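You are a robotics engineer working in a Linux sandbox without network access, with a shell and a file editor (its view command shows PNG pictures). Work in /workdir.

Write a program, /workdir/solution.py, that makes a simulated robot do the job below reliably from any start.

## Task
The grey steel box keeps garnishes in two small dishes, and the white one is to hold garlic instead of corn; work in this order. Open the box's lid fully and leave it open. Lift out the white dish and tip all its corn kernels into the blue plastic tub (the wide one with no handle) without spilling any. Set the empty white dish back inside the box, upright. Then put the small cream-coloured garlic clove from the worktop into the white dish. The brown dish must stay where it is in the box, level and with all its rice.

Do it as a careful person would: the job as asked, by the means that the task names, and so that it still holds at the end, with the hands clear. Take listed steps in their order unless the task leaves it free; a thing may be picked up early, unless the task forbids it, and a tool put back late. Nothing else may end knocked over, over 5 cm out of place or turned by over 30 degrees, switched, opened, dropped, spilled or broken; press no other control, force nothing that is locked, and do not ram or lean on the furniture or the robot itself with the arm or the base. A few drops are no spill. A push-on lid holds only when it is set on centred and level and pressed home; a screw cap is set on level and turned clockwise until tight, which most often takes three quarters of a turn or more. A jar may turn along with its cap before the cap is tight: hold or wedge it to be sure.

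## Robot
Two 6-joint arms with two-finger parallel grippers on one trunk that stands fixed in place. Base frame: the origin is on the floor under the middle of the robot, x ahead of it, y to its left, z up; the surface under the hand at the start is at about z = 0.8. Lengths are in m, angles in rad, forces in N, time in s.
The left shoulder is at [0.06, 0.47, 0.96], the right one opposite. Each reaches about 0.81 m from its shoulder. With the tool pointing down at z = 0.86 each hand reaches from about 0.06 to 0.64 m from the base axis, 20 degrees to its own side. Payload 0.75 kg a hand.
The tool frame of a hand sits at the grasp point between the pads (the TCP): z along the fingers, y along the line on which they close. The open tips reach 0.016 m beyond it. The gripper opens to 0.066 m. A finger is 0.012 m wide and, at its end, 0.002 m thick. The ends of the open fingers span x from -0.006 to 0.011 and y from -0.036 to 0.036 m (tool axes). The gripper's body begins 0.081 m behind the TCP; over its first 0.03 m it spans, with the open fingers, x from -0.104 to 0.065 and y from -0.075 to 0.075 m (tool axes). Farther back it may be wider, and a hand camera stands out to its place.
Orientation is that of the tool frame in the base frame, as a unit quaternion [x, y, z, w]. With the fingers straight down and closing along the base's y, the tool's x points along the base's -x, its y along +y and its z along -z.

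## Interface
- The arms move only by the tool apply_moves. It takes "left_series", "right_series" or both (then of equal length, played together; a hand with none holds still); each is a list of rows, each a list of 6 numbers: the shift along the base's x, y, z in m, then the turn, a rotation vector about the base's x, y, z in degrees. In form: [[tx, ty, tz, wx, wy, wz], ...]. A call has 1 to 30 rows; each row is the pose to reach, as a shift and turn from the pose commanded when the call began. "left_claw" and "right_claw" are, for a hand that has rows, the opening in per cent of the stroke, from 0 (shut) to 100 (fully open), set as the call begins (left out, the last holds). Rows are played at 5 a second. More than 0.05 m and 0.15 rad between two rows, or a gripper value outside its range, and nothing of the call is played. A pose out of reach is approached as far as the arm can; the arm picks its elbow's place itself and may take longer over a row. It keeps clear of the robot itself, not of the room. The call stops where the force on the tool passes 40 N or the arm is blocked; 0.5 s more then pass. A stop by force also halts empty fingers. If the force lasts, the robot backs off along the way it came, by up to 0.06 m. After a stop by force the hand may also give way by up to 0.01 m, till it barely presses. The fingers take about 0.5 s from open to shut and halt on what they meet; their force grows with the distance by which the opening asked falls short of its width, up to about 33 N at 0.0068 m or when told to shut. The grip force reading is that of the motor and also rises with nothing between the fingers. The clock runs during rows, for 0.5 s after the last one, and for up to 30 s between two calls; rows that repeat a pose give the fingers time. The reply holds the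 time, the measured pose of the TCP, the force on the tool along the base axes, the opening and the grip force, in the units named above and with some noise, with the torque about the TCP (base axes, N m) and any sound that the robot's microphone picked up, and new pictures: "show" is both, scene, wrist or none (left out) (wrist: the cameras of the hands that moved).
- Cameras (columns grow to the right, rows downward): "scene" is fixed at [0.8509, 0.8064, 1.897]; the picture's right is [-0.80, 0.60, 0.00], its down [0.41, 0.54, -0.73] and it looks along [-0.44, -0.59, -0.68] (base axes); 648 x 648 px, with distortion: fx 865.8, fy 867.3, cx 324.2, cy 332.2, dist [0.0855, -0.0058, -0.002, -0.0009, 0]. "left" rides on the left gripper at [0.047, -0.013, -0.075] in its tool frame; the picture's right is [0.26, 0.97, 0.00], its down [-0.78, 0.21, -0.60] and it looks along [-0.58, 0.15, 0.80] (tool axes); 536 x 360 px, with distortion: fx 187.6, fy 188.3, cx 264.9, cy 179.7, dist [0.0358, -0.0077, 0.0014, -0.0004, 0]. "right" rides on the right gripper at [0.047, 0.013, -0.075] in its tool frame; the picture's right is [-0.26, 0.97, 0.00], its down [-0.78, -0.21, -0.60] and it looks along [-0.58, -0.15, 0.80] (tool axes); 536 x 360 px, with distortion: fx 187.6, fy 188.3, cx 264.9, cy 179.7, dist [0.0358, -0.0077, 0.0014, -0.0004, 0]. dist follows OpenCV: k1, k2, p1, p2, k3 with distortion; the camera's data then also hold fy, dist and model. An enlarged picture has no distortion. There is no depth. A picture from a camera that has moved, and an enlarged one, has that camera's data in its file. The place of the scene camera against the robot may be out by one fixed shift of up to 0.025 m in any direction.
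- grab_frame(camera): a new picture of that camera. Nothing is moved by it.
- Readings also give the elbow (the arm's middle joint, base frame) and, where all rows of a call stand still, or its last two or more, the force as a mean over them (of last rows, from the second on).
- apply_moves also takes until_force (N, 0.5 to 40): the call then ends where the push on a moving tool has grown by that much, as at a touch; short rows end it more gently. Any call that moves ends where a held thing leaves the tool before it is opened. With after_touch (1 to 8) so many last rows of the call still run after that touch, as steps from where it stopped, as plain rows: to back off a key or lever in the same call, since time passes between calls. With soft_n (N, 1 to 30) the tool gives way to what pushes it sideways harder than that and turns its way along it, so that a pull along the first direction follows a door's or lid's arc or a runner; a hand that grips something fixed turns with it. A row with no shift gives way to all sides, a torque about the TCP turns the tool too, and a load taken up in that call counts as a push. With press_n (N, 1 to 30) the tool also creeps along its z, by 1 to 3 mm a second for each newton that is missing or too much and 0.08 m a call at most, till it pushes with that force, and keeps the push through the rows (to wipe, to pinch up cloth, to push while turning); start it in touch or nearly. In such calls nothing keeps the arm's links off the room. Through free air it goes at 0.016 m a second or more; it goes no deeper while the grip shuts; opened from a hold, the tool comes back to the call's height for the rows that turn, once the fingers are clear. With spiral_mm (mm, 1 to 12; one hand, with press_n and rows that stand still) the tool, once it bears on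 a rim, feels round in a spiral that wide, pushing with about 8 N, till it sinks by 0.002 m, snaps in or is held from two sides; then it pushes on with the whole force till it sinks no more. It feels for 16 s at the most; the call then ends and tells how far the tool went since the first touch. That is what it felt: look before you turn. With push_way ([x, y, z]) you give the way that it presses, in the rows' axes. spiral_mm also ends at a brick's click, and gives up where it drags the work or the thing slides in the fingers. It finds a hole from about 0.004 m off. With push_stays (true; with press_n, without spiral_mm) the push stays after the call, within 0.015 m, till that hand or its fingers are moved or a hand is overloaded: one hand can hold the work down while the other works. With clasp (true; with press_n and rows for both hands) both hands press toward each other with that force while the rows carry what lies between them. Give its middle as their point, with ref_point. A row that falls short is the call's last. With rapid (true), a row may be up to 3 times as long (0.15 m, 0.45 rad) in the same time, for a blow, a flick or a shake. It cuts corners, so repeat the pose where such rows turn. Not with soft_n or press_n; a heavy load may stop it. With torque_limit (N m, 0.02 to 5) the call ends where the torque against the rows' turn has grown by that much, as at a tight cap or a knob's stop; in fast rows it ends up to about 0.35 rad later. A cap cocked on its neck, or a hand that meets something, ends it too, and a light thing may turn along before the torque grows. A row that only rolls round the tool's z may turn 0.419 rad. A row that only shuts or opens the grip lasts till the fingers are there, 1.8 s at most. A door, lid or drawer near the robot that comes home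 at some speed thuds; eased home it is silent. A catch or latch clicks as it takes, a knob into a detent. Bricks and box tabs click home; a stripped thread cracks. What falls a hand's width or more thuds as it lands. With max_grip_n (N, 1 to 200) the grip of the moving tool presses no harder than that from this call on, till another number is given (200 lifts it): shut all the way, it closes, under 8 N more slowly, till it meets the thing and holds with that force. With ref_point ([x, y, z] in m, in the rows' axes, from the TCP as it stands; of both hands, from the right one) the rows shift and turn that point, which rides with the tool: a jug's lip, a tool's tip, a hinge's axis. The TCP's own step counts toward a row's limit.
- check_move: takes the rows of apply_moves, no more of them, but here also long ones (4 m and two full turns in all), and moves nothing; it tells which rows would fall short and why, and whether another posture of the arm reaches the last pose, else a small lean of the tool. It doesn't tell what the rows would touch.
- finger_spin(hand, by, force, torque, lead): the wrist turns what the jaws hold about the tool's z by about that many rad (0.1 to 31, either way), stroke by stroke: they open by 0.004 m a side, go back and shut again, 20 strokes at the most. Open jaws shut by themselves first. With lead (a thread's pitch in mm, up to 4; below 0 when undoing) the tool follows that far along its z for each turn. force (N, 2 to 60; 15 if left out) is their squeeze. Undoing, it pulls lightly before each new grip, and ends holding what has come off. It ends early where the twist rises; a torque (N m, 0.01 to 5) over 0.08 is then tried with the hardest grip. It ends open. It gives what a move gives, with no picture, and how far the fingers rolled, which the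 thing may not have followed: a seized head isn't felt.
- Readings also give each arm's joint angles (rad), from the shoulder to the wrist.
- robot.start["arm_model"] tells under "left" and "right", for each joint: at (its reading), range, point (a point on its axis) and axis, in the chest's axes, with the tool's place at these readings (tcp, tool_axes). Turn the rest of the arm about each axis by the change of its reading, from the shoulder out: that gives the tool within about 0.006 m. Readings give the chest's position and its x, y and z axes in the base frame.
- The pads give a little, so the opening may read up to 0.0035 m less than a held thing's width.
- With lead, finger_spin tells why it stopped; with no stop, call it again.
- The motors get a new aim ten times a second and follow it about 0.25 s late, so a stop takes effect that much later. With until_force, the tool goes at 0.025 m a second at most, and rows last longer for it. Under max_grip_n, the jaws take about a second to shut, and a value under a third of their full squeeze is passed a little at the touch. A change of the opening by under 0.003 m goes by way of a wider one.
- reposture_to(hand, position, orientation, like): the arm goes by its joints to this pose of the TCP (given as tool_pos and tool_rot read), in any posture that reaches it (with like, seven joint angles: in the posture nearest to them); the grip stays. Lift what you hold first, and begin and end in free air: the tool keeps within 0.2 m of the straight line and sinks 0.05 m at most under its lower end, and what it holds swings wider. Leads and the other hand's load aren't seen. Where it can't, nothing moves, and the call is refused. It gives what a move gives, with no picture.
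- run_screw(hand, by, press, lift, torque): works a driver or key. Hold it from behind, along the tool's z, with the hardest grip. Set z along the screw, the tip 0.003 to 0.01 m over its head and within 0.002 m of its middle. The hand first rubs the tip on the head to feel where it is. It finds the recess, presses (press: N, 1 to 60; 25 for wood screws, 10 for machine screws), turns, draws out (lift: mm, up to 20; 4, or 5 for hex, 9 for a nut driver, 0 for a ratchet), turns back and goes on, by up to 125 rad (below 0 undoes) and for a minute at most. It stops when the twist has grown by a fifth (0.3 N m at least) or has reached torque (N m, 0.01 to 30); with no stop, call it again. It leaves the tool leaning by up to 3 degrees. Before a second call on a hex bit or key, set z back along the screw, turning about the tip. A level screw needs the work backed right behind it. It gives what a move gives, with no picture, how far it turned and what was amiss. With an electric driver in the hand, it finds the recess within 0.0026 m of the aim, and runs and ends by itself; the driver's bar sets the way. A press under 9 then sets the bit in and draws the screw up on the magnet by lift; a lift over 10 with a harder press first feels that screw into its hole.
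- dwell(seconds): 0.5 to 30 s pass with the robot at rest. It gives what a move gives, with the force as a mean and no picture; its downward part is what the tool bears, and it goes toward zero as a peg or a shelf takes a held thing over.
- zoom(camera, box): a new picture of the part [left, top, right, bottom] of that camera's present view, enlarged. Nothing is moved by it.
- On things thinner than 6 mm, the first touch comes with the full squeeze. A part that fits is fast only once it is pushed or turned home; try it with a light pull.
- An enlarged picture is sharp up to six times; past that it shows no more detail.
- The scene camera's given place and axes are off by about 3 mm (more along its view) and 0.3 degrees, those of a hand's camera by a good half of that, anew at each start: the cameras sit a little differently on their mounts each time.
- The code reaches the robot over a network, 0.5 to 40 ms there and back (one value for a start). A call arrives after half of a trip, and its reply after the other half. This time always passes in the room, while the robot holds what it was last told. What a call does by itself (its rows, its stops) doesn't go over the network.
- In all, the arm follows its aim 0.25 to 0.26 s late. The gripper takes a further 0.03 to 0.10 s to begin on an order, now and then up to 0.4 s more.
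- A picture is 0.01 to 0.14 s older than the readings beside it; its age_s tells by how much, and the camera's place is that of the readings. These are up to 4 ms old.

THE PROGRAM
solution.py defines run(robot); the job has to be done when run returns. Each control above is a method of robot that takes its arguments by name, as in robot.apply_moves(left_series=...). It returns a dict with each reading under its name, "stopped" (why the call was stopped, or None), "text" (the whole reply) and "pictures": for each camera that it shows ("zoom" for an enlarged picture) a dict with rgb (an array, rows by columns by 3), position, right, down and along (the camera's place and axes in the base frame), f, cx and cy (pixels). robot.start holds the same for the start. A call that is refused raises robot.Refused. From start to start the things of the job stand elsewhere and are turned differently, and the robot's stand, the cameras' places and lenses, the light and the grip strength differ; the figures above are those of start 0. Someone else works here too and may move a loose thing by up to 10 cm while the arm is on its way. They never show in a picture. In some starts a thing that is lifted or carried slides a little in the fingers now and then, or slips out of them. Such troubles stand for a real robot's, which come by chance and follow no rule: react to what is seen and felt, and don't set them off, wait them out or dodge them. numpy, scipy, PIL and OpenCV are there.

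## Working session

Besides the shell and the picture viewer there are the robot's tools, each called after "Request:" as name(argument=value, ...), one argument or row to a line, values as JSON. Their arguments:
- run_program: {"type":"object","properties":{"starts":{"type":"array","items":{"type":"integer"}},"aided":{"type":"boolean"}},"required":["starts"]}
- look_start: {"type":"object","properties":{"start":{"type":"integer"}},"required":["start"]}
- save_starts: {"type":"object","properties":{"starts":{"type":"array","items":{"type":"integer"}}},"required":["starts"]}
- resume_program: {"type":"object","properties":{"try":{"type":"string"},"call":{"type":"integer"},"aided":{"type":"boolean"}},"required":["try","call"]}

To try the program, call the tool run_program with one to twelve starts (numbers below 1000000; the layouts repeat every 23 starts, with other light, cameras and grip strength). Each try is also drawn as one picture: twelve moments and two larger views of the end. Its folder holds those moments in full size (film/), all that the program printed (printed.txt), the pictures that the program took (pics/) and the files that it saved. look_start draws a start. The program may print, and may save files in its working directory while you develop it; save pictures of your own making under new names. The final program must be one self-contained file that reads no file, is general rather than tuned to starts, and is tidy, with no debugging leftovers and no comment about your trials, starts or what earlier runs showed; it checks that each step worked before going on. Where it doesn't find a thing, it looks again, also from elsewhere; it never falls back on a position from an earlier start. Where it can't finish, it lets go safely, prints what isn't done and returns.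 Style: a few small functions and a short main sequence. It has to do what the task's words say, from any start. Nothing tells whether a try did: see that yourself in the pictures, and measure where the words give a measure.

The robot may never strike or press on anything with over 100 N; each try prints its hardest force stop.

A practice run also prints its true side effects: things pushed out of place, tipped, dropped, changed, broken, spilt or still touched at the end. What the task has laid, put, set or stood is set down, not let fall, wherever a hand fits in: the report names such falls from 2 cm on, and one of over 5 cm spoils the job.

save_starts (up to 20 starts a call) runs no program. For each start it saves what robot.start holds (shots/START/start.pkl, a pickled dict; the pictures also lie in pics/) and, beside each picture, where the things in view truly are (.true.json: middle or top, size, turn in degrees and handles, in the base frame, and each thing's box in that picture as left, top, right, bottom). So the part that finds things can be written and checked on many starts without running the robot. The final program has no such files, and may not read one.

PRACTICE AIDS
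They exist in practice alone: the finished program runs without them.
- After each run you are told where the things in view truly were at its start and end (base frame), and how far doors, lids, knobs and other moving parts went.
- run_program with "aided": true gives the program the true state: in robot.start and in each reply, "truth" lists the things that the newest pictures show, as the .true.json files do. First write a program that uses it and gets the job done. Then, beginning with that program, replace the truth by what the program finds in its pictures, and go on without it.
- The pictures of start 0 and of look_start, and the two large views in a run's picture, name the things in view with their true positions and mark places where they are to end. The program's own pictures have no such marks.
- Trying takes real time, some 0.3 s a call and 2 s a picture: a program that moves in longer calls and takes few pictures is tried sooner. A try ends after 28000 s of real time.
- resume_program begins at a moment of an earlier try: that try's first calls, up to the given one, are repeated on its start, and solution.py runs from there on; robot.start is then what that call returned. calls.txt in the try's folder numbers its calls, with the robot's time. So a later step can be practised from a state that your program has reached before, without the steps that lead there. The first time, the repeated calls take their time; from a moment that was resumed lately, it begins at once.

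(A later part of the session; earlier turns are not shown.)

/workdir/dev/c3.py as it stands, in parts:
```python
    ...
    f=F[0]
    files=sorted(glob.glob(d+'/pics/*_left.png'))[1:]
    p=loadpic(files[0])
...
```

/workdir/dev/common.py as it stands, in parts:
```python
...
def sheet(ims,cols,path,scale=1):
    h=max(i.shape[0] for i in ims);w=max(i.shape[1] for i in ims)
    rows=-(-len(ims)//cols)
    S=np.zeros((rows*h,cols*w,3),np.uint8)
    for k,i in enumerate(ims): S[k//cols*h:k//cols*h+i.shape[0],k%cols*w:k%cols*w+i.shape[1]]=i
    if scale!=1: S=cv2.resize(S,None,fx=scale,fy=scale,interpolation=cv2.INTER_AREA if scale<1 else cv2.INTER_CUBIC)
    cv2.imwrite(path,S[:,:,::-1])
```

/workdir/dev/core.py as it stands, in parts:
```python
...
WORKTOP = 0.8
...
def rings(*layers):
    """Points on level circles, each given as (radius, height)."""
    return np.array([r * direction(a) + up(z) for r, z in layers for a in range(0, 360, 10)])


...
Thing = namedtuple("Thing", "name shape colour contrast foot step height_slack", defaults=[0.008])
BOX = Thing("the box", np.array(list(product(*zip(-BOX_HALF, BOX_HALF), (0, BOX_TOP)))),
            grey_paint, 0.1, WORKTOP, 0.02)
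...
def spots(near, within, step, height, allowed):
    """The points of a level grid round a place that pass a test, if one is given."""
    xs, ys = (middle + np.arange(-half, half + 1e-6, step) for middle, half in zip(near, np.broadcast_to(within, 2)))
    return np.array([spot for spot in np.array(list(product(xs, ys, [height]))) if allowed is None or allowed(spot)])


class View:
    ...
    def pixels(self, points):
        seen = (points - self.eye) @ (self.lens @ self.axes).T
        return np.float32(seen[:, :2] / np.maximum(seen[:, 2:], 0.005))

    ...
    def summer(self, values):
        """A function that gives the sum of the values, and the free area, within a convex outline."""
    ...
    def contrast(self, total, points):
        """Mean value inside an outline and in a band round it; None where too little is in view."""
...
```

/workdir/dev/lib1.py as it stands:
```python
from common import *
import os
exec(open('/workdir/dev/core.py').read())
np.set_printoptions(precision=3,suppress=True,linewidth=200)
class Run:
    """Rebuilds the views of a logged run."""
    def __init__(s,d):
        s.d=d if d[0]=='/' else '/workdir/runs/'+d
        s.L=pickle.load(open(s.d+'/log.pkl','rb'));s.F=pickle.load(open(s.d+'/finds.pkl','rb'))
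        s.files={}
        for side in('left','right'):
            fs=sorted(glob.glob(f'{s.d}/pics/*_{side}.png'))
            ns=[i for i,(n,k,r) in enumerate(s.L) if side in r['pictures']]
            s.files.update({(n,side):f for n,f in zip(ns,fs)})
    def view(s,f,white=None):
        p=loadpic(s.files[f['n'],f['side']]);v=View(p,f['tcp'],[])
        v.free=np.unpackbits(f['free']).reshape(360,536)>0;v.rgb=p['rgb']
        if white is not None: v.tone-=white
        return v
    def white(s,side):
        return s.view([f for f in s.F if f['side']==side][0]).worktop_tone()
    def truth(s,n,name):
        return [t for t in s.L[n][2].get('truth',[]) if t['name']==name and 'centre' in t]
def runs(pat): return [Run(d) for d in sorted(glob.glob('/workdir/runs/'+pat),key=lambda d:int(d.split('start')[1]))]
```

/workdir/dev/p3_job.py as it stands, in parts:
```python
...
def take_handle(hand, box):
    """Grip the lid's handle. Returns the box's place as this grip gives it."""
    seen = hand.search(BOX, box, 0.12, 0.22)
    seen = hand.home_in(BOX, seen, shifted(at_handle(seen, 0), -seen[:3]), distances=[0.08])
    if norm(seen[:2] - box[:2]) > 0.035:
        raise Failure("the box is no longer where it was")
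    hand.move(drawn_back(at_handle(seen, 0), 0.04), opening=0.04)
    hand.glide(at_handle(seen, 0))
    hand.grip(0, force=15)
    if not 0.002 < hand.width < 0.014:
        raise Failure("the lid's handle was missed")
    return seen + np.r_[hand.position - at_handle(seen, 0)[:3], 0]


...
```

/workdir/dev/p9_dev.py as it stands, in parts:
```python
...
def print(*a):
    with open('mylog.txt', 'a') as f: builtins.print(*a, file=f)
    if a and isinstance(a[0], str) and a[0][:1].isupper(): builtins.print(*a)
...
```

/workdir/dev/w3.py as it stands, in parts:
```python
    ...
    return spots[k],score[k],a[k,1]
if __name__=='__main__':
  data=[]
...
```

Request:
run_program(
  starts=[224,225,226,227,228,229,230,231,232,233,234,235],
)

```text
start 224: the program ran to its end; ended at 243 s after 178 calls; force stops 0; side effects: none; picture: runs/043_start224/film.png
truly, at the start (base frame, m): cash box lid middle [0.429, -0.07, 0.873], turned to -0.0 degrees (shut 0.0, open 100.0); plastic tub middle [0.331, 0.301, 0.845], turned -51.0 degrees; garlic clove middle [0.328, 0.102, 0.807], turned 99.0 degrees; cash box hook middle [0.331, -0.081, 0.834], turned to 80.0 degrees (shut 0.0, open 80.0); cash box middle [0.43, -0.07, 0.832], turned -90.0 degrees; press lever middle [0.65, -0.05, 0.997], turned to 115.0 degrees (shut -14.0, open 115.0)
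truly, at the end (base frame, m): cash box lid middle [0.543, -0.072, 0.953], turned to 100.0 degrees (shut 0.0, open 100.0); dip dish middle [0.431, -0.017, 0.819], turned -81.0 degrees; plastic tub middle [0.331, 0.301, 0.845], turned -51.0 degrees; cash box top [0.43, -0.073, 0.804], turned -90.0 degrees; garlic clove middle [0.43, -0.024, 0.819], turned 90.0 degrees; dip dish middle [0.43, -0.133, 0.819], turned -90.0 degrees; plastic cup middle [0.57, -0.4, 0.854], turned -90.0 degrees; press plate middle [0.647, 0.265, 0.933], turned to 105.0 degrees (shut 0.0, open 105.0); cash box hook middle [0.331, -0.084, 0.834], turned to 80.0 degrees (shut 0.0, open 80.0); enamel mug middle [0.57, -0.54, 0.84], turned -70.0 degrees; cash box middle [0.43, -0.073, 0.832], turned -90.0 degrees; kitchen scale middle [0.63, 0.47, 0.809], turned -90.0 degrees
truly, parts that move: cash box lid turns from 0 (shut) to 100 (open) degrees: -0 at the start, -0 to 100 on the way, 100 at the end; cash box hook turns from 0 (shut) to 80 (open) degrees: 80 at the start, 80 to 80 on the way, 80 at the end; press lever turns from -14 (shut) to 115 (open) degrees: 115 at the start, 115 to 115 on the way, 115 at the end; press plate turns from 0 (shut) to 105 (open) degrees: 105 at the start, 105 to 105 on the way, 105 at the end; kitchen scale tare button slides from 0 (shut) to 2 (open) mm: -0 at the start, -0 to -0 on the way, -0 at the end
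Trouble: the garlic is no longer where it was

start 225: the program ran to its end; ended at 340 s after 239 calls; force stops 0; side effects: dish was dropped, not set down; picture: runs/043_start225/film.png
truly, at the start (base frame, m): cash box lid middle [0.429, -0.07, 0.873], turned to -0.0 degrees (shut 0.0, open 100.0); plastic tub middle [0.339, 0.264, 0.845], turned 45.0 degrees; garlic clove middle [0.275, 0.055, 0.807], turned -106.0 degrees; cash box hook middle [0.331, -0.081, 0.834], turned to 80.0 degrees (shut 0.0, open 80.0); cash box middle [0.43, -0.07, 0.832], turned -90.0 degrees; press lever middle [0.65, -0.05, 0.997], turned to 115.0 degrees (shut -14.0, open 115.0)
truly, at the end (base frame, m): cash box lid middle [0.542, -0.071, 0.953], turned to 100.0 degrees (shut 0.0, open 100.0); dip dish middle [0.389, -0.072, 0.825], turned -74.0 degrees; plastic tub middle [0.339, 0.264, 0.845], turned 45.0 degrees; cash box top [0.429, -0.072, 0.804], turned -90.0 degrees; garlic clove middle [0.275, 0.055, 0.807], turned -106.0 degrees; dip dish middle [0.431, -0.136, 0.819], turned -90.0 degrees; plastic cup middle [0.57, -0.4, 0.854], turned -90.0 degrees; press plate middle [0.647, 0.265, 0.933], turned to 105.0 degrees (shut 0.0, open 105.0); cash box hook middle [0.33, -0.083, 0.834], turned to 80.0 degrees (shut 0.0, open 80.0); enamel mug middle [0.57, -0.54, 0.84], turned -70.0 degrees; cash box middle [0.429, -0.072, 0.832], turned -90.0 degrees; kitchen scale middle [0.63, 0.47, 0.809], turned -90.0 degrees
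truly, parts that move: cash box lid turns from 0 (shut) to 100 (open) degrees: -0 at the start, -0 to 100 on the way, 100 at the end; cash box hook turns from 0 (shut) to 80 (open) degrees: 80 at the start, 80 to 80 on the way, 80 at the end; press lever turns from -14 (shut) to 115 (open) degrees: 115 at the start, 115 to 115 on the way, 115 at the end; kitchen scale tare button slides from 0 (shut) to 2 (open) mm: -0 at the start, -0 to -0 on the way, -0 at the end; press plate turns from 0 (shut) to 105 (open) degrees: 105 at the start, 105 to 105 on the way, 105 at the end
Trouble: what the left hand held slipped out
Trouble: what the left hand held slipped out
Trouble: the white dish is no longer where it was
Trouble: the white dish is no longer where it was
Trouble: the dish's rim was missed
Trouble: the dish's rim was missed
Trouble: the white dish is no longer where it was
Trouble: the white dish is no longer where it was
Not done: empty the white dish into the tub; put the garlic into the white dish

start 226: the program ran to its end; ended at 242 s after 184 calls; force stops 0; side effects: none; picture: runs/043_start226/film.png
truly, at the start (base frame, m): cash box lid middle [0.429, -0.07, 0.873], turned to -0.0 degrees (shut 0.0, open 100.0); plastic tub middle [0.321, 0.278, 0.845], turned 100.0 degrees; garlic clove middle [0.267, 0.057, 0.807], turned -158.0 degrees; cash box hook middle [0.331, -0.081, 0.834], turned to 80.0 degrees (shut 0.0, open 80.0); cash box middle [0.43, -0.07, 0.832], turned -90.0 degrees; press lever middle [0.65, -0.05, 0.997], turned to 115.0 degrees (shut -14.0, open 115.0)
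truly, at the end (base frame, m): cash box lid middle [0.548, -0.067, 0.953], turned to 100.0 degrees (shut 0.0, open 100.0); dip dish middle [0.43, -0.013, 0.819], turned -80.0 degrees; plastic tub middle [0.321, 0.278, 0.845], turned 100.0 degrees; garlic clove middle [0.429, -0.007, 0.818], turned -127.0 degrees; dip dish middle [0.435, -0.129, 0.819], turned -89.0 degrees; plastic cup middle [0.57, -0.4, 0.854], turned -90.0 degrees; kitchen scale tare button middle [0.544, 0.415, 0.819], slid to -0.0 (shut 0.0, open 0.002); cash box hook middle [0.336, -0.081, 0.834], turned to 80.0 degrees (shut 0.0, open 80.0); press plate middle [0.647, 0.265, 0.933], turned to 105.0 degrees (shut 0.0, open 105.0); enamel mug middle [0.57, -0.54, 0.84], turned -70.0 degrees; cash box middle [0.435, -0.069, 0.832], turned -89.0 degrees
truly, parts that move: cash box lid turns from 0 (shut) to 100 (open) degrees: -0 at the start, -0 to 100 on the way, 100 at the end; cash box hook turns from 0 (shut) to 80 (open) degrees: 80 at the start, 80 to 80 on the way, 80 at the end; press lever turns from -14 (shut) to 115 (open) degrees: 115 at the start, 115 to 115 on the way, 115 at the end; kitchen scale tare button slides from 0 (shut) to 2 (open) mm: -0 at the start, -0 to -0 on the way, -0 at the end; press plate turns from 0 (shut) to 105 (open) degrees: 105 at the start, 105 to 105 on the way, 105 at the end

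start 227: the program ran to its end; ended at 255 s after 187 calls; force stops 0; side effects: none; picture: runs/043_start227/film.png
truly, at the start (base frame, m): cash box lid middle [0.429, -0.02, 0.873], turned to -0.0 degrees (shut 0.0, open 100.0); plastic tub middle [0.458, 0.303, 0.845], turned -170.0 degrees; garlic clove middle [0.271, 0.045, 0.807], turned 113.0 degrees; cash box hook middle [0.331, -0.031, 0.834], turned to 80.0 degrees (shut 0.0, open 80.0); cash box middle [0.43, -0.02, 0.832], turned -90.0 degrees; press lever middle [0.65, 0.0, 0.997], turned to 115.0 degrees (shut -14.0, open 115.0)
truly, at the end (base frame, m): cash box lid middle [0.546, -0.014, 0.953], turned to 100.0 degrees (shut 0.0, open 100.0); dip dish middle [0.433, 0.038, 0.819], turned -98.0 degrees; plastic tub middle [0.458, 0.303, 0.845], turned -170.0 degrees; cash box top [0.433, -0.016, 0.804], turned -89.0 degrees; garlic clove middle [0.437, 0.039, 0.819], turned 58.0 degrees; dip dish middle [0.434, -0.076, 0.819], turned -89.0 degrees; plastic cup middle [0.57, -0.35, 0.854], turned -90.0 degrees; press plate middle [0.647, 0.315, 0.933], turned to 105.0 degrees (shut 0.0, open 105.0); cash box hook middle [0.334, -0.028, 0.834], turned to 80.0 degrees (shut 0.0, open 80.0)
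truly, parts that move: cash box lid turns from 0 (shut) to 100 (open) degrees: -0 at the start, -0 to 100 on the way, 100 at the end; cash box hook turns from 0 (shut) to 80 (open) degrees: 80 at the start, 80 to 80 on the way, 80 at the end; press lever turns from -14 (shut) to 115 (open) degrees: 115 at the start, 115 to 115 on the way, 115 at the end; press plate turns from 0 (shut) to 105 (open) degrees: 105 at the start, 105 to 105 on the way, 105 at the end
Trouble: the garlic slipped out

start 228: the program ran to its end; ended at 241 s after 183 calls; force stops 0; side effects: none; picture: runs/043_start228/film.png
truly, at the start (base frame, m): cash box lid middle [0.479, -0.12, 0.873], turned to -0.0 degrees (shut 0.0, open 100.0); plastic tub middle [0.423, 0.224, 0.845], turned -40.0 degrees; garlic clove middle [0.319, 0.033, 0.807], turned 32.0 degrees; cash box hook middle [0.381, -0.131, 0.834], turned to 80.0 degrees (shut 0.0, open 80.0); cash box middle [0.48, -0.12, 0.832], turned -90.0 degrees; press lever middle [0.7, -0.1, 0.997], turned to 115.0 degrees (shut -14.0, open 115.0)
truly, at the end (base frame, m): cash box lid middle [0.597, -0.121, 0.953], turned to 100.0 degrees (shut 0.0, open 100.0); dip dish middle [0.482, -0.061, 0.819], turned -81.0 degrees; plastic tub middle [0.423, 0.224, 0.845], turned -40.0 degrees; cash box top [0.484, -0.12, 0.804], turned -90.0 degrees; garlic clove middle [0.489, -0.057, 0.818], turned 56.0 degrees; dip dish middle [0.483, -0.18, 0.819], turned -90.0 degrees; cash box hook middle [0.385, -0.13, 0.834], turned to 80.0 degrees (shut 0.0, open 80.0); plastic cup middle [0.62, -0.45, 0.854], turned -90.0 degrees; cash box middle [0.484, -0.12, 0.832], turned -90.0 degrees
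truly, parts that move: cash box lid turns from 0 (shut) to 100 (open) degrees: -0 at the start, -0 to 100 on the way, 100 at the end; cash box hook turns from 0 (shut) to 80 (open) degrees: 80 at the start, 80 to 80 on the way, 80 at the end; press lever turns from -14 (shut) to 115 (open) degrees: 115 at the start, 115 to 115 on the way, 115 at the end; press plate turns from 0 (shut) to 105 (open) degrees: 105 at the start, 105 to 105 on the way, 105 at the end; kitchen scale tare button slides from 0 (shut) to 2 (open) mm: -0 at the start, -0 to -0 on the way, -0 at the end

start 229: the program ran to its end; ended at 218 s after 151 calls; force stops 0; side effects: none; picture: runs/043_start229/film.png
truly, at the start (base frame, m): cash box lid middle [0.429, -0.07, 0.873], turned to -0.0 degrees (shut 0.0, open 100.0); plastic tub middle [0.372, 0.29, 0.845], turned -180.0 degrees; garlic clove middle [0.257, 0.211, 0.807], turned -158.0 degrees; cash box hook middle [0.331, -0.081, 0.834], turned to 80.0 degrees (shut 0.0, open 80.0); cash box middle [0.43, -0.07, 0.832], turned -90.0 degrees; press lever middle [0.65, -0.05, 0.997], turned to 115.0 degrees (shut -14.0, open 115.0)
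truly, at the end (base frame, m): cash box lid middle [0.545, -0.068, 0.953], turned to 100.0 degrees (shut 0.0, open 100.0); dip dish middle [0.432, -0.018, 0.819], turned -97.0 degrees; plastic tub middle [0.372, 0.29, 0.845], turned -180.0 degrees; cash box top [0.432, -0.069, 0.804], turned -90.0 degrees; garlic clove middle [0.44, -0.021, 0.818], turned -69.0 degrees; dip dish middle [0.432, -0.129, 0.819], turned -90.0 degrees; plastic cup middle [0.57, -0.4, 0.854], turned -90.0 degrees; kitchen scale tare button middle [0.544, 0.415, 0.819], slid to -0.0 (shut 0.0, open 0.002); press plate middle [0.647, 0.265, 0.933], turned to 105.0 degrees (shut 0.0, open 105.0); cash box hook middle [0.333, -0.08, 0.834], turned to 80.0 degrees (shut 0.0, open 80.0); enamel mug middle [0.57, -0.54, 0.84], turned -70.0 degrees; cash box middle [0.432, -0.069, 0.832], turned -90.0 degrees; kitchen scale middle [0.63, 0.47, 0.809], turned -90.0 degrees
truly, parts that move: cash box lid turns from 0 (shut) to 100 (open) degrees: -0 at the start, -0 to 100 on the way, 100 at the end; cash box hook turns from 0 (shut) to 80 (open) degrees: 80 at the start, 80 to 80 on the way, 80 at the end; press lever turns from -14 (shut) to 115 (open) degrees: 115 at the start, 115 to 115 on the way, 115 at the end; kitchen scale tare button slides from 0 (shut) to 2 (open) mm: -0 at the start, -0 to -0 on the way, -0 at the end; press plate turns from 0 (shut) to 105 (open) degrees: 105 at the start, 105 to 105 on the way, 105 at the end

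start 230: the program ran to its end; ended at 391 s after 284 calls; force stops 0; side effects: none; picture: runs/043_start230/film.png
truly, at the start (base frame, m): cash box lid middle [0.429, -0.12, 0.873], turned to -0.0 degrees (shut 0.0, open 100.0); plastic tub middle [0.366, 0.185, 0.845], turned -7.0 degrees; garlic clove middle [0.289, -0.1, 0.807], turned -147.0 degrees; cash box hook middle [0.331, -0.131, 0.834], turned to 80.0 degrees (shut 0.0, open 80.0); cash box middle [0.43, -0.12, 0.832], turned -90.0 degrees; press lever middle [0.65, -0.1, 0.997], turned to 115.0 degrees (shut -14.0, open 115.0); press plate middle [0.647, 0.215, 0.933], turned to 105.0 degrees (shut 0.0, open 105.0)
truly, at the end (base frame, m): cash box lid middle [0.545, -0.119, 0.953], turned to 100.0 degrees (shut 0.0, open 100.0); dip dish middle [0.431, -0.066, 0.819], turned -105.0 degrees; plastic tub middle [0.356, 0.188, 0.845], turned -7.0 degrees; cash box top [0.432, -0.12, 0.804], turned -90.0 degrees; garlic clove middle [0.433, -0.068, 0.819], turned -52.0 degrees; dip dish middle [0.433, -0.18, 0.819], turned -90.0 degrees; plastic cup middle [0.57, -0.45, 0.854], turned -90.0 degrees; cash box hook middle [0.333, -0.131, 0.834], turned to 80.0 degrees (shut 0.0, open 80.0); cash box middle [0.432, -0.12, 0.832], turned -90.0 degrees; enamel mug middle [0.57, -0.59, 0.84], turned -70.0 degrees; press plate middle [0.647, 0.215, 0.933], turned to 105.0 degrees (shut 0.0, open 105.0)
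truly, parts that move: cash box lid turns from 0 (shut) to 100 (open) degrees: -0 at the start, -0 to 100 on the way, 100 at the end; cash box hook turns from 0 (shut) to 80 (open) degrees: 80 at the start, 80 to 80 on the way, 80 at the end; press lever turns from -14 (shut) to 115 (open) degrees: 115 at the start, 115 to 115 on the way, 115 at the end; press plate turns from 0 (shut) to 105 (open) degrees: 105 at the start, 105 to 105 on the way, 105 at the end; kitchen scale tare button slides from 0 (shut) to 2 (open) mm: -0 at the start, -0 to -0 on the way, -0 at the end
Trouble: what the left hand held slipped out
Trouble: the white dish is not back in the box and empty
Trouble: what the left hand held slipped out

start 231: the program ran to its end; ended at 232 s after 158 calls; force stops 0; side effects: none; picture: runs/043_start231/film.png
truly, at the start (base frame, m): cash box lid middle [0.429, -0.12, 0.873], turned to -0.0 degrees (shut 0.0, open 100.0); plastic tub middle [0.337, 0.235, 0.845], turned -77.0 degrees; garlic clove middle [0.278, -0.071, 0.807], turned 143.0 degrees; cash box hook middle [0.331, -0.131, 0.834], turned to 80.0 degrees (shut 0.0, open 80.0); cash box middle [0.43, -0.12, 0.832], turned -90.0 degrees; press lever middle [0.65, -0.1, 0.997], turned to 115.0 degrees (shut -14.0, open 115.0); press plate middle [0.647, 0.215, 0.933], turned to 105.0 degrees (shut 0.0, open 105.0)
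truly, at the end (base frame, m): cash box lid middle [0.543, -0.121, 0.953], turned to 100.0 degrees (shut 0.0, open 100.0); dip dish middle [0.427, -0.066, 0.819], turned -89.0 degrees; plastic tub middle [0.337, 0.235, 0.845], turned -77.0 degrees; cash box top [0.429, -0.121, 0.804], turned -90.0 degrees; garlic clove middle [0.424, -0.066, 0.819], turned 52.0 degrees; dip dish middle [0.43, -0.181, 0.819], turned -90.0 degrees; cash box hook middle [0.33, -0.132, 0.834], turned to 80.0 degrees (shut 0.0, open 80.0); plastic cup middle [0.57, -0.45, 0.854], turned -90.0 degrees; kitchen scale tare button middle [0.544, 0.365, 0.819], slid to -0.0 (shut 0.0, open 0.002); cash box middle [0.429, -0.121, 0.832], turned -90.0 degrees; press plate middle [0.647, 0.215, 0.933], turned to 105.0 degrees (shut 0.0, open 105.0); enamel mug middle [0.57, -0.59, 0.84], turned -70.0 degrees; kitchen scale middle [0.63, 0.42, 0.809], turned -90.0 degrees
truly, parts that move: cash box lid turns from 0 (shut) to 100 (open) degrees: -0 at the start, -0 to 100 on the way, 100 at the end; cash box hook turns from 0 (shut) to 80 (open) degrees: 80 at the start, 80 to 80 on the way, 80 at the end; press lever turns from -14 (shut) to 115 (open) degrees: 115 at the start, 115 to 115 on the way, 115 at the end; press plate turns from 0 (shut) to 105 (open) degrees: 105 at the start, 105 to 105 on the way, 105 at the end; kitchen scale tare button slides from 0 (shut) to 2 (open) mm: -0 at the start, -0 to -0 on the way, -0 at the end

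start 232: the program ran to its end; ended at 237 s after 183 calls; force stops 0; side effects: none; picture: runs/043_start232/film.png
truly, at the start (base frame, m): cash box lid middle [0.479, -0.12, 0.873], turned to -0.0 degrees (shut 0.0, open 100.0); plastic tub middle [0.47, 0.133, 0.845], turned 62.0 degrees; garlic clove middle [0.302, 0.097, 0.807], turned -144.0 degrees; cash box hook middle [0.381, -0.131, 0.834], turned to 80.0 degrees (shut 0.0, open 80.0); cash box middle [0.48, -0.12, 0.832], turned -90.0 degrees
truly, at the end (base frame, m): cash box lid middle [0.594, -0.122, 0.953], turned to 100.0 degrees (shut 0.0, open 100.0); dip dish middle [0.486, -0.063, 0.819], turned -88.0 degrees; plastic tub middle [0.47, 0.133, 0.845], turned 62.0 degrees; garlic clove middle [0.485, -0.066, 0.818], turned -147.0 degrees; dip dish middle [0.481, -0.181, 0.819], turned -90.0 degrees; cash box hook middle [0.382, -0.131, 0.834], turned to 80.0 degrees (shut 0.0, open 80.0); plastic cup middle [0.62, -0.45, 0.854], turned -90.0 degrees; cash box middle [0.481, -0.121, 0.832], turned -91.0 degrees
truly, parts that move: cash box lid turns from 0 (shut) to 100 (open) degrees: -0 at the start, -0 to 100 on the way, 100 at the end; cash box hook turns from 0 (shut) to 80 (open) degrees: 80 at the start, 80 to 80 on the way, 80 at the end; kitchen scale tare button slides from 0 (shut) to 2 (open) mm: -0 at the start, -0 to -0 on the way, -0 at the end; press lever turns from -14 (shut) to 115 (open) degrees: 115 at the start, 115 to 115 on the way, 115 at the end; press plate turns from 0 (shut) to 105 (open) degrees: 105 at the start, 105 to 105 on the way, 105 at the end

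start 233: the program ran to its end; ended at 219 s after 156 calls; force stops 0; side effects: none; picture: runs/043_start233/film.png
truly, at the start (base frame, m): cash box lid middle [0.429, -0.12, 0.873], turned to -0.0 degrees (shut 0.0, open 100.0); plastic tub middle [0.401, 0.122, 0.845], turned 169.0 degrees; garlic clove middle [0.301, -0.049, 0.807], turned 120.0 degrees; cash box hook middle [0.331, -0.131, 0.834], turned to 80.0 degrees (shut 0.0, open 80.0); cash box middle [0.43, -0.12, 0.832], turned -90.0 degrees; press lever middle [0.65, -0.1, 0.997], turned to 115.0 degrees (shut -14.0, open 115.0); press plate middle [0.647, 0.215, 0.933], turned to 105.0 degrees (shut 0.0, open 105.0)
truly, at the end (base frame, m): cash box lid middle [0.546, -0.122, 0.953], turned to 100.0 degrees (shut 0.0, open 100.0); dip dish middle [0.435, -0.061, 0.819], turned -81.0 degrees; plastic tub middle [0.401, 0.122, 0.845], turned 169.0 degrees; cash box top [0.433, -0.122, 0.804], turned -90.0 degrees; garlic clove middle [0.437, -0.063, 0.818], turned -174.0 degrees; dip dish middle [0.432, -0.182, 0.819], turned -90.0 degrees; cash box hook middle [0.334, -0.133, 0.834], turned to 80.0 degrees (shut 0.0, open 80.0); plastic cup middle [0.57, -0.45, 0.854], turned -90.0 degrees; kitchen scale tare button middle [0.544, 0.365, 0.819], slid to -0.0 (shut 0.0, open 0.002); cash box middle [0.433, -0.122, 0.832], turned -90.0 degrees; press plate middle [0.647, 0.215, 0.933], turned to 105.0 degrees (shut 0.0, open 105.0); enamel mug middle [0.57, -0.59, 0.84], turned -70.0 degrees; kitchen scale middle [0.63, 0.42, 0.809], turned -90.0 degrees
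truly, parts that move: cash box lid turns from 0 (shut) to 100 (open) degrees: -0 at the start, -0 to 100 on the way, 100 at the end; cash box hook turns from 0 (shut) to 80 (open) degrees: 80 at the start, 80 to 80 on the way, 80 at the end; press lever turns from -14 (shut) to 115 (open) degrees: 115 at the start, 115 to 115 on the way, 115 at the end; press plate turns from 0 (shut) to 105 (open) degrees: 105 at the start, 105 to 105 on the way, 105 at the end; kitchen scale tare button slides from 0 (shut) to 2 (open) mm: -0 at the start, -0 to -0 on the way, -0 at the end

start 234: the program ran to its end; ended at 219 s after 153 calls; force stops 0; side effects: none; picture: runs/043_start234/film.png
truly, at the start (base frame, m): cash box lid middle [0.429, -0.07, 0.873], turned to -0.0 degrees (shut 0.0, open 100.0); plastic tub middle [0.394, 0.143, 0.845], turned 1.0 degrees; garlic clove middle [0.266, 0.031, 0.807], turned -11.0 degrees; cash box hook middle [0.331, -0.081, 0.834], turned to 80.0 degrees (shut 0.0, open 80.0); cash box middle [0.43, -0.07, 0.832], turned -90.0 degrees; press lever middle [0.65, -0.05, 0.997], turned to 115.0 degrees (shut -14.0, open 115.0)
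truly, at the end (base frame, m): cash box lid middle [0.545, -0.069, 0.953], turned to 100.0 degrees (shut 0.0, open 100.0); dip dish middle [0.43, -0.008, 0.819], turned -82.0 degrees; plastic tub middle [0.394, 0.143, 0.845], turned 1.0 degrees; cash box top [0.432, -0.069, 0.804], turned -90.0 degrees; garlic clove middle [0.431, -0.011, 0.818], turned 3.0 degrees; plastic cup middle [0.57, -0.4, 0.854], turned -90.0 degrees; kitchen scale tare button middle [0.544, 0.415, 0.819], slid to -0.0 (shut 0.0, open 0.002); cash box hook middle [0.333, -0.08, 0.834], turned to 80.0 degrees (shut 0.0, open 80.0); press plate middle [0.647, 0.265, 0.933], turned to 105.0 degrees (shut 0.0, open 105.0); enamel mug middle [0.57, -0.54, 0.84], turned -70.0 degrees; cash box middle [0.432, -0.069, 0.832], turned -90.0 degrees; kitchen scale middle [0.63, 0.47, 0.809], turned -90.0 degrees
truly, parts that move: cash box lid turns from 0 (shut) to 100 (open) degrees: -0 at the start, -0 to 100 on the way, 100 at the end; cash box hook turns from 0 (shut) to 80 (open) degrees: 80 at the start, 80 to 80 on the way, 80 at the end; press lever turns from -14 (shut) to 115 (open) degrees: 115 at the start, 115 to 115 on the way, 115 at the end; kitchen scale tare button slides from 0 (shut) to 2 (open) mm: -0 at the start, -0 to -0 on the way, -0 at the end; press plate turns from 0 (shut) to 105 (open) degrees: 105 at the start, 105 to 105 on the way, 105 at the end

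start 235: the program ran to its end; ended at 229 s after 178 calls; force stops 0; side effects: none; picture: runs/043_start235/film.png
truly, at the start (base frame, m): cash box lid middle [0.429, -0.12, 0.873], turned to -0.0 degrees (shut 0.0, open 100.0); plastic tub middle [0.36, 0.222, 0.845], turned -63.0 degrees; garlic clove middle [0.371, 0.034, 0.807], turned 38.0 degrees; cash box hook middle [0.331, -0.131, 0.834], turned to 80.0 degrees (shut 0.0, open 80.0); cash box middle [0.43, -0.12, 0.832], turned -90.0 degrees; press lever middle [0.65, -0.1, 0.997], turned to 115.0 degrees (shut -14.0, open 115.0); press plate middle [0.647, 0.215, 0.933], turned to 105.0 degrees (shut 0.0, open 105.0)
truly, at the end (base frame, m): cash box lid middle [0.548, -0.116, 0.953], turned to 100.0 degrees (shut 0.0, open 100.0); dip dish middle [0.436, -0.056, 0.819], turned -84.0 degrees; plastic tub middle [0.36, 0.222, 0.845], turned -63.0 degrees; cash box top [0.435, -0.114, 0.804], turned -91.0 degrees; garlic clove middle [0.438, -0.064, 0.819], turned 82.0 degrees; dip dish middle [0.434, -0.174, 0.819], turned -91.0 degrees; plastic cup middle [0.57, -0.45, 0.854], turned -90.0 degrees; cash box hook middle [0.336, -0.122, 0.834], turned to 80.0 degrees (shut 0.0, open 80.0); cash box middle [0.435, -0.114, 0.832], turned -91.0 degrees; press plate middle [0.647, 0.215, 0.933], turned to 105.0 degrees (shut 0.0, open 105.0); enamel mug middle [0.57, -0.59, 0.84], turned -70.0 degrees
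truly, parts that move: cash box lid turns from 0 (shut) to 100 (open) degrees: -0 at the start, -0 to 100 on the way, 100 at the end; cash box hook turns from 0 (shut) to 80 (open) degrees: 80 at the start, 80 to 80 on the way, 80 at the end; press lever turns from -14 (shut) to 115 (open) degrees: 115 at the start, 115 to 115 on the way, 115 at the end; press plate turns from 0 (shut) to 105 (open) degrees: 105 at the start, 105 to 105 on the way, 105 at the end; kitchen scale tare button slides from 0 (shut) to 2 (open) mm: -0 at the start, -0 to -0 on the way, -0 at the end
```

```bash
cd /workdir/dev; P=../runs/043_start225/pics; ls $P/*.png | xargs -n1 basename | sed 's/.png//;s/_left/l/;s/_right/r/' | tr '\n' ' '; echo; sed -n '58,135p' ../runs/043_start225/calls.txt | sed 's/ s apply_moves/m/;s/ s grab_frame/g/' | tr '\n' ';'; python - <<'E'
import glob,cv2,numpy as np
fs=sorted(glob.glob('/workdir/runs/043_start225/film/*.png'))
ims=[]
for f in fs[4:]:
    im=cv2.imread(f)[60:400,120:520].copy();cv2.putText(im,f.split('_')[-1][:-4],(4,18),0,.6,(0,255,0),1);ims.append(im)
cv2.imwrite('/tmp/a.png',cv2.resize(np.vstack([np.hstack(ims[:4]),np.hstack(ims[4:8])]),None,fx=.85,fy=.85,interpolation=cv2.INTER_AREA))
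E
```

```text
000l 000r 000_scene 005l 008l 012r 014r 039l 042l 044l 047l 048l 051l 059l 067l 084l 087l 088l 090l 100l 107l 122l 125l 126l 130l 139l 146l 149l 150l 153l 165l 166l 173l 175l 176l 180l 191l 198l 206l 208l 209l 213l 224l 225l 234l 236l 237l 241l 250l 257l 259l 260l 264l 272l 
58 88.2m;59 88.9m;60 89.7m;61 91.4m;62 94.7m;63 98.4m;64 99.5m;65 101.9m;66 103.8m;67 103.8g;68 107.6m;69 107.6g;70 108.3g;71 112.1m;72 112.1g;73 113.5m;74 114.2m;75 115.0m;76 115.7m;77 116.4m;78 117.2m;79 117.9m;80 118.6m;81 118.7g;82 120.4m;83 121.2m;84 121.9m;85 122.6m;86 123.4m;87 123.4g;88 124.8m;89 125.5m;90 126.3m;91 127.0m;92 127.7m;93 128.5m;94 130.2m;95 133.6m;96 137.6m;97 138.7m;98 141.1m;99 143.0m;100 143.0g;101 147.0m;102 147.0g;103 148.1g;104 154.9m;105 156.1m;106 156.1g;107 157.6m;108 158.3m;109 159.0m;110 159.8m;111 160.5m;112 161.2m;113 162.0m;114 162.7m;115 162.7g;116 168.6m;117 169.6m;118 170.7m;119 173.1m;120 175.0m;121 175.0g;122 178.7m;123 178.8g;124 179.7g;125 186.0m;126 187.1m;127 187.1g;128 188.7m;129 189.4m;130 190.2m;131 190.9m;132 191.6m;133 192.4m;134 193.1m;135 193.8m;
```

View /tmp/a.png

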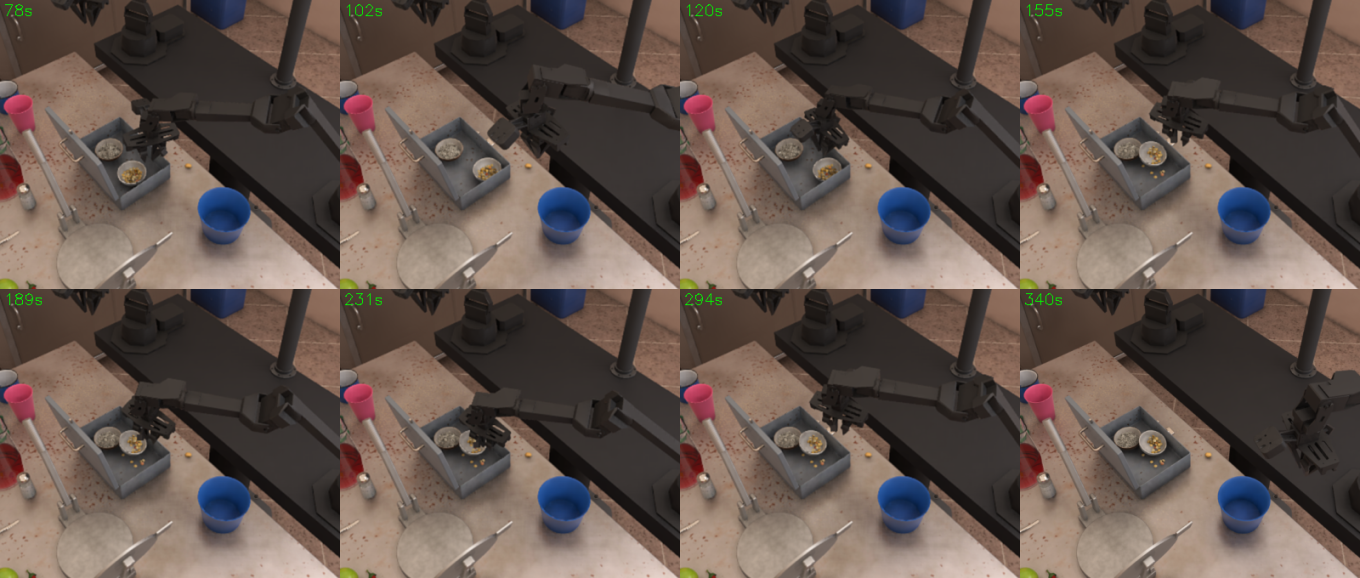

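```bash
cd /workdir/dev; cat > w7.py <<'E'
from lib1 import *
import sys
# last hand picture of each run: the box from above after the garlic was placed
def last_views(d):
    fs=sorted(glob.glob(d+'/pics/*_left.png'));out=[]
    for f in fs:
        p=json.load(open(f.replace('.png','.json')));e=np.array(p['position']);out.append((f,e,np.array(p['along'])))
    return out
ims=[]
for d in sys.argv[1:]:
    d='/workdir/runs/'+d
    V=last_views(d)
    # the pair of left looks above the dish that precedes the last pair of looks above the tub
    pairs=[i for i in range(1,len(V)) if norm(V[i][1]-V[i-1][1])<.002]
    tub=[i for i in pairs if V[i][1][1]>.09 and V[i][1][2]>1.07][-1]
    i=[i for i in pairs if i<tub][-1]
    a=cv2.imread(V[i][0])[:170,70:370,::-1].copy();cv2.putText(a,d[-3:],(4,16),0,.6,(0,255,0),2);ims.append(a)
sheet(ims,5,'/tmp/a.png')
E
python w7.py 038_start205 038_start206 039_start220 039_start222 043_start230 043_start224 043_start226 043_start227 043_start228 043_start229 043_start231 043_start232 043_start233 043_start234 043_start235
```

```text
(no output)
```

View /tmp/a.png

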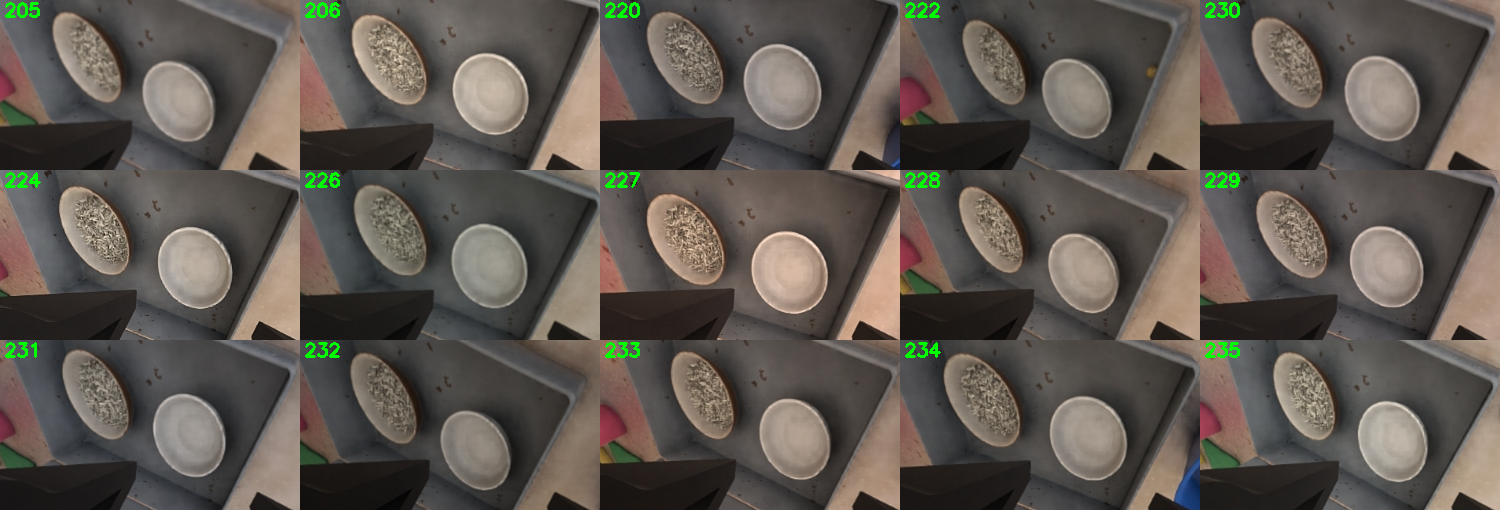

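```bash
cd /workdir/dev
cat > w8.py <<'E'
from lib1 import *
import sys
KERNEL=Thing("k",rings((0.003,0.001),(0.0055,0.003),(0.003,0.006)),yellow_outside_tub,0.05,WORKTOP+.002,0.004,0.0007)
def peaks(v,near,within,ok,n=8):
    total=v.summer(KERNEL.colour(*v.tone.transpose(2,0,1)));S=spots(near,within,.004,KERNEL.foot,ok)
    c=np.array([(lambda m:m[0]-m[1] if m else 0)(v.contrast(total,KERNEL.shape+s)) for s in S]);out=[]
    for _ in range(n):
        k=c.argmax();out.append((c[k],S[k]));c[norm(S-S[k],axis=1)<.012]=0
    return out
def job(a):
    d,pos=a;r=Run(d);res=[]
    # looks after the last pour: dish from above, tub from above, wide garlic look, close garlic look
    F=[f for f in r.F if f['side']=='left'];g=[i for i,f in enumerate(F) if f['thing']=='the garlic'][0]
    for f in (F[g-1],F[g-2],F[g+2]):
        al=[t for (_,_,q) in r.L[:f['n']+1] for t in q.get('truth',[]) if 'centre' in t]
        last=lambda nm:np.array([t['centre'] for t in al if t['name']==nm][-1])
        box,tub,gar=last('cash box'),last('plastic tub'),last('garlic clove')
        ok=lambda s:norm(s[:2]-gar[:2])>.035 and norm(s[:2]-box[:2]-[0,-.06])>.06 and norm(s[:2]-box[:2]-[0,.057])>.04 and norm(s[:2]-tub[:2])>.05
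        v=r.view(f,f['white']);P=peaks(v,[.38,.05],(.15,.26),ok,8 if pos else 1)
        im=cv2.undistort(v.rgb,v.lens,np.array([0.0358,-0.0077,0.0014,-0.0004,0]))
        for c,s in P:
            u=tuple(np.int32(v.pixels(s[None])[0]));cv2.circle(im,u,10,(0,255,0),1);cv2.putText(im,'%d'%(c*100),(u[0]+10,u[1]),0,.4,(0,0,255),1)
        res.append((d[-3:],f['n'],[round(float(c),2) for c,s in P],np.round(P[0][1][:2]-box[:2],2).tolist(),im[:170,60:480]))
    return res
if __name__=='__main__':
    from multiprocessing import Pool
    A=[('041_start219',1),('042_start208',1)]+[(d.split('/')[-1],0) for d in glob.glob('/workdir/runs/03[67]_start*')]
    R=Pool().map(job,A)
    for res in R[:2]:
        for x in res: print(x[:3])
    N=sorted([x for res in R[2:] for x in res],key=lambda x:-x[2][0]);print([(x[0],x[2][0],x[3]) for x in N[:14]],N[len(N)//2][2])
    sheet([x[4] for res in R[:2] for x in res]+[x[4] for x in N[:3]],3,'/tmp/a.png',1.2)
E
time python w8.py
```

```text
multiprocessing.pool.RemoteTraceback: 
"""
Traceback (most recent call last):
  File "/workdir/dev/w8.py", line 14, in job
    for f in (F[g-1],F[g-2],F[g+2]):
                            ~^^^^^
IndexError: list index out of range
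"""

The above exception was the direct cause of the following exception:

Traceback (most recent call last):
  File "/workdir/dev/w8.py", line 28, in <module>
    R=Pool().map(job,A)
IndexError: list index out of range

real	2m47.924s
user	5m10.096s
sys	0m0.667s
```

View /tmp/a.png

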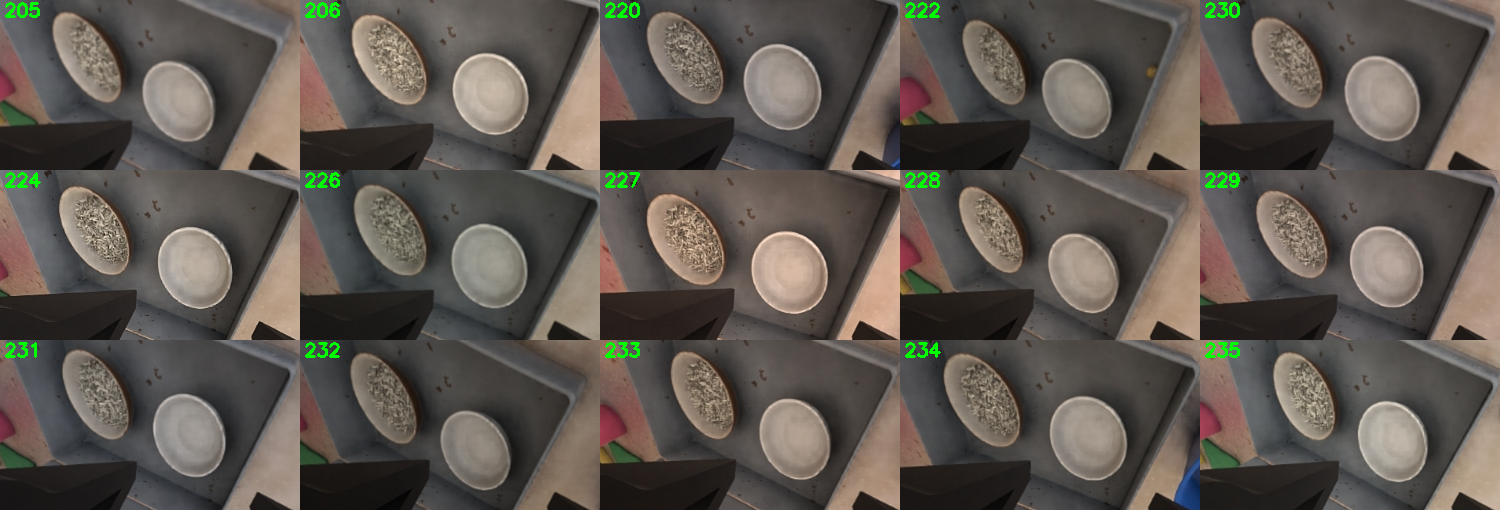

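```bash
cd /workdir/dev; sed -i 's/for f in (F\[g-1\],F\[g-2\],F\[g+2\]):/for f in (F[g-1],F[g-2],F[g+1]):/; s/03\[67\]_start\*/037_start*/' w8.py; rm /tmp/a.png; time python w8.py
```

```text
('219', 70, [0.24, 0.16, 0.06, 0.05, 0.03, 0.01, 0.01, 0.0])
('219', 67, [0.17, 0.15, 0.09, 0.08, 0.02, 0.02, 0.0, 0.0])
('219', 73, [0.15, 0.11, 0.08, 0.05, 0.03, 0.02, 0.02, 0.01])
('208', 186, [0.24, 0.12, 0.12, 0.04, 0.01, 0.0, 0.0, 0.0])
('208', 183, [0.17, 0.1, 0.0, 0.0, 0.0, 0.0, 0.0, 0.0])
('208', 189, [0.14, 0.12, 0.09, 0.08, 0.04, 0.02, 0.01, 0.01])
[('152', 0.03, [-0.19, 0.02]), ('143', 0.02, [-0.19, 0.19]), ('153', 0.02, [-0.08, -0.03]), ('154', 0.02, [-0.08, -0.06]), ('150', 0.02, [-0.2, 0.28]), ('148', 0.01, [0.01, 0.21]), ('148', 0.01, [0.01, 0.21]), ('148', 0.01, [-0.11, 0.04]), ('144', 0.01, [-0.13, 0.05]), ('134', 0.01, [-0.16, 0.07]), ('153', 0.01, [0.02, 0.26]), ('147', 0.01, [-0.01, 0.24]), ('147', 0.01, [-0.09, -0.05]), ('150', 0.01, [0.01, 0.21])] [0.0]
real	1m33.147s
user	2m45.596s
sys	0m0.443s
```

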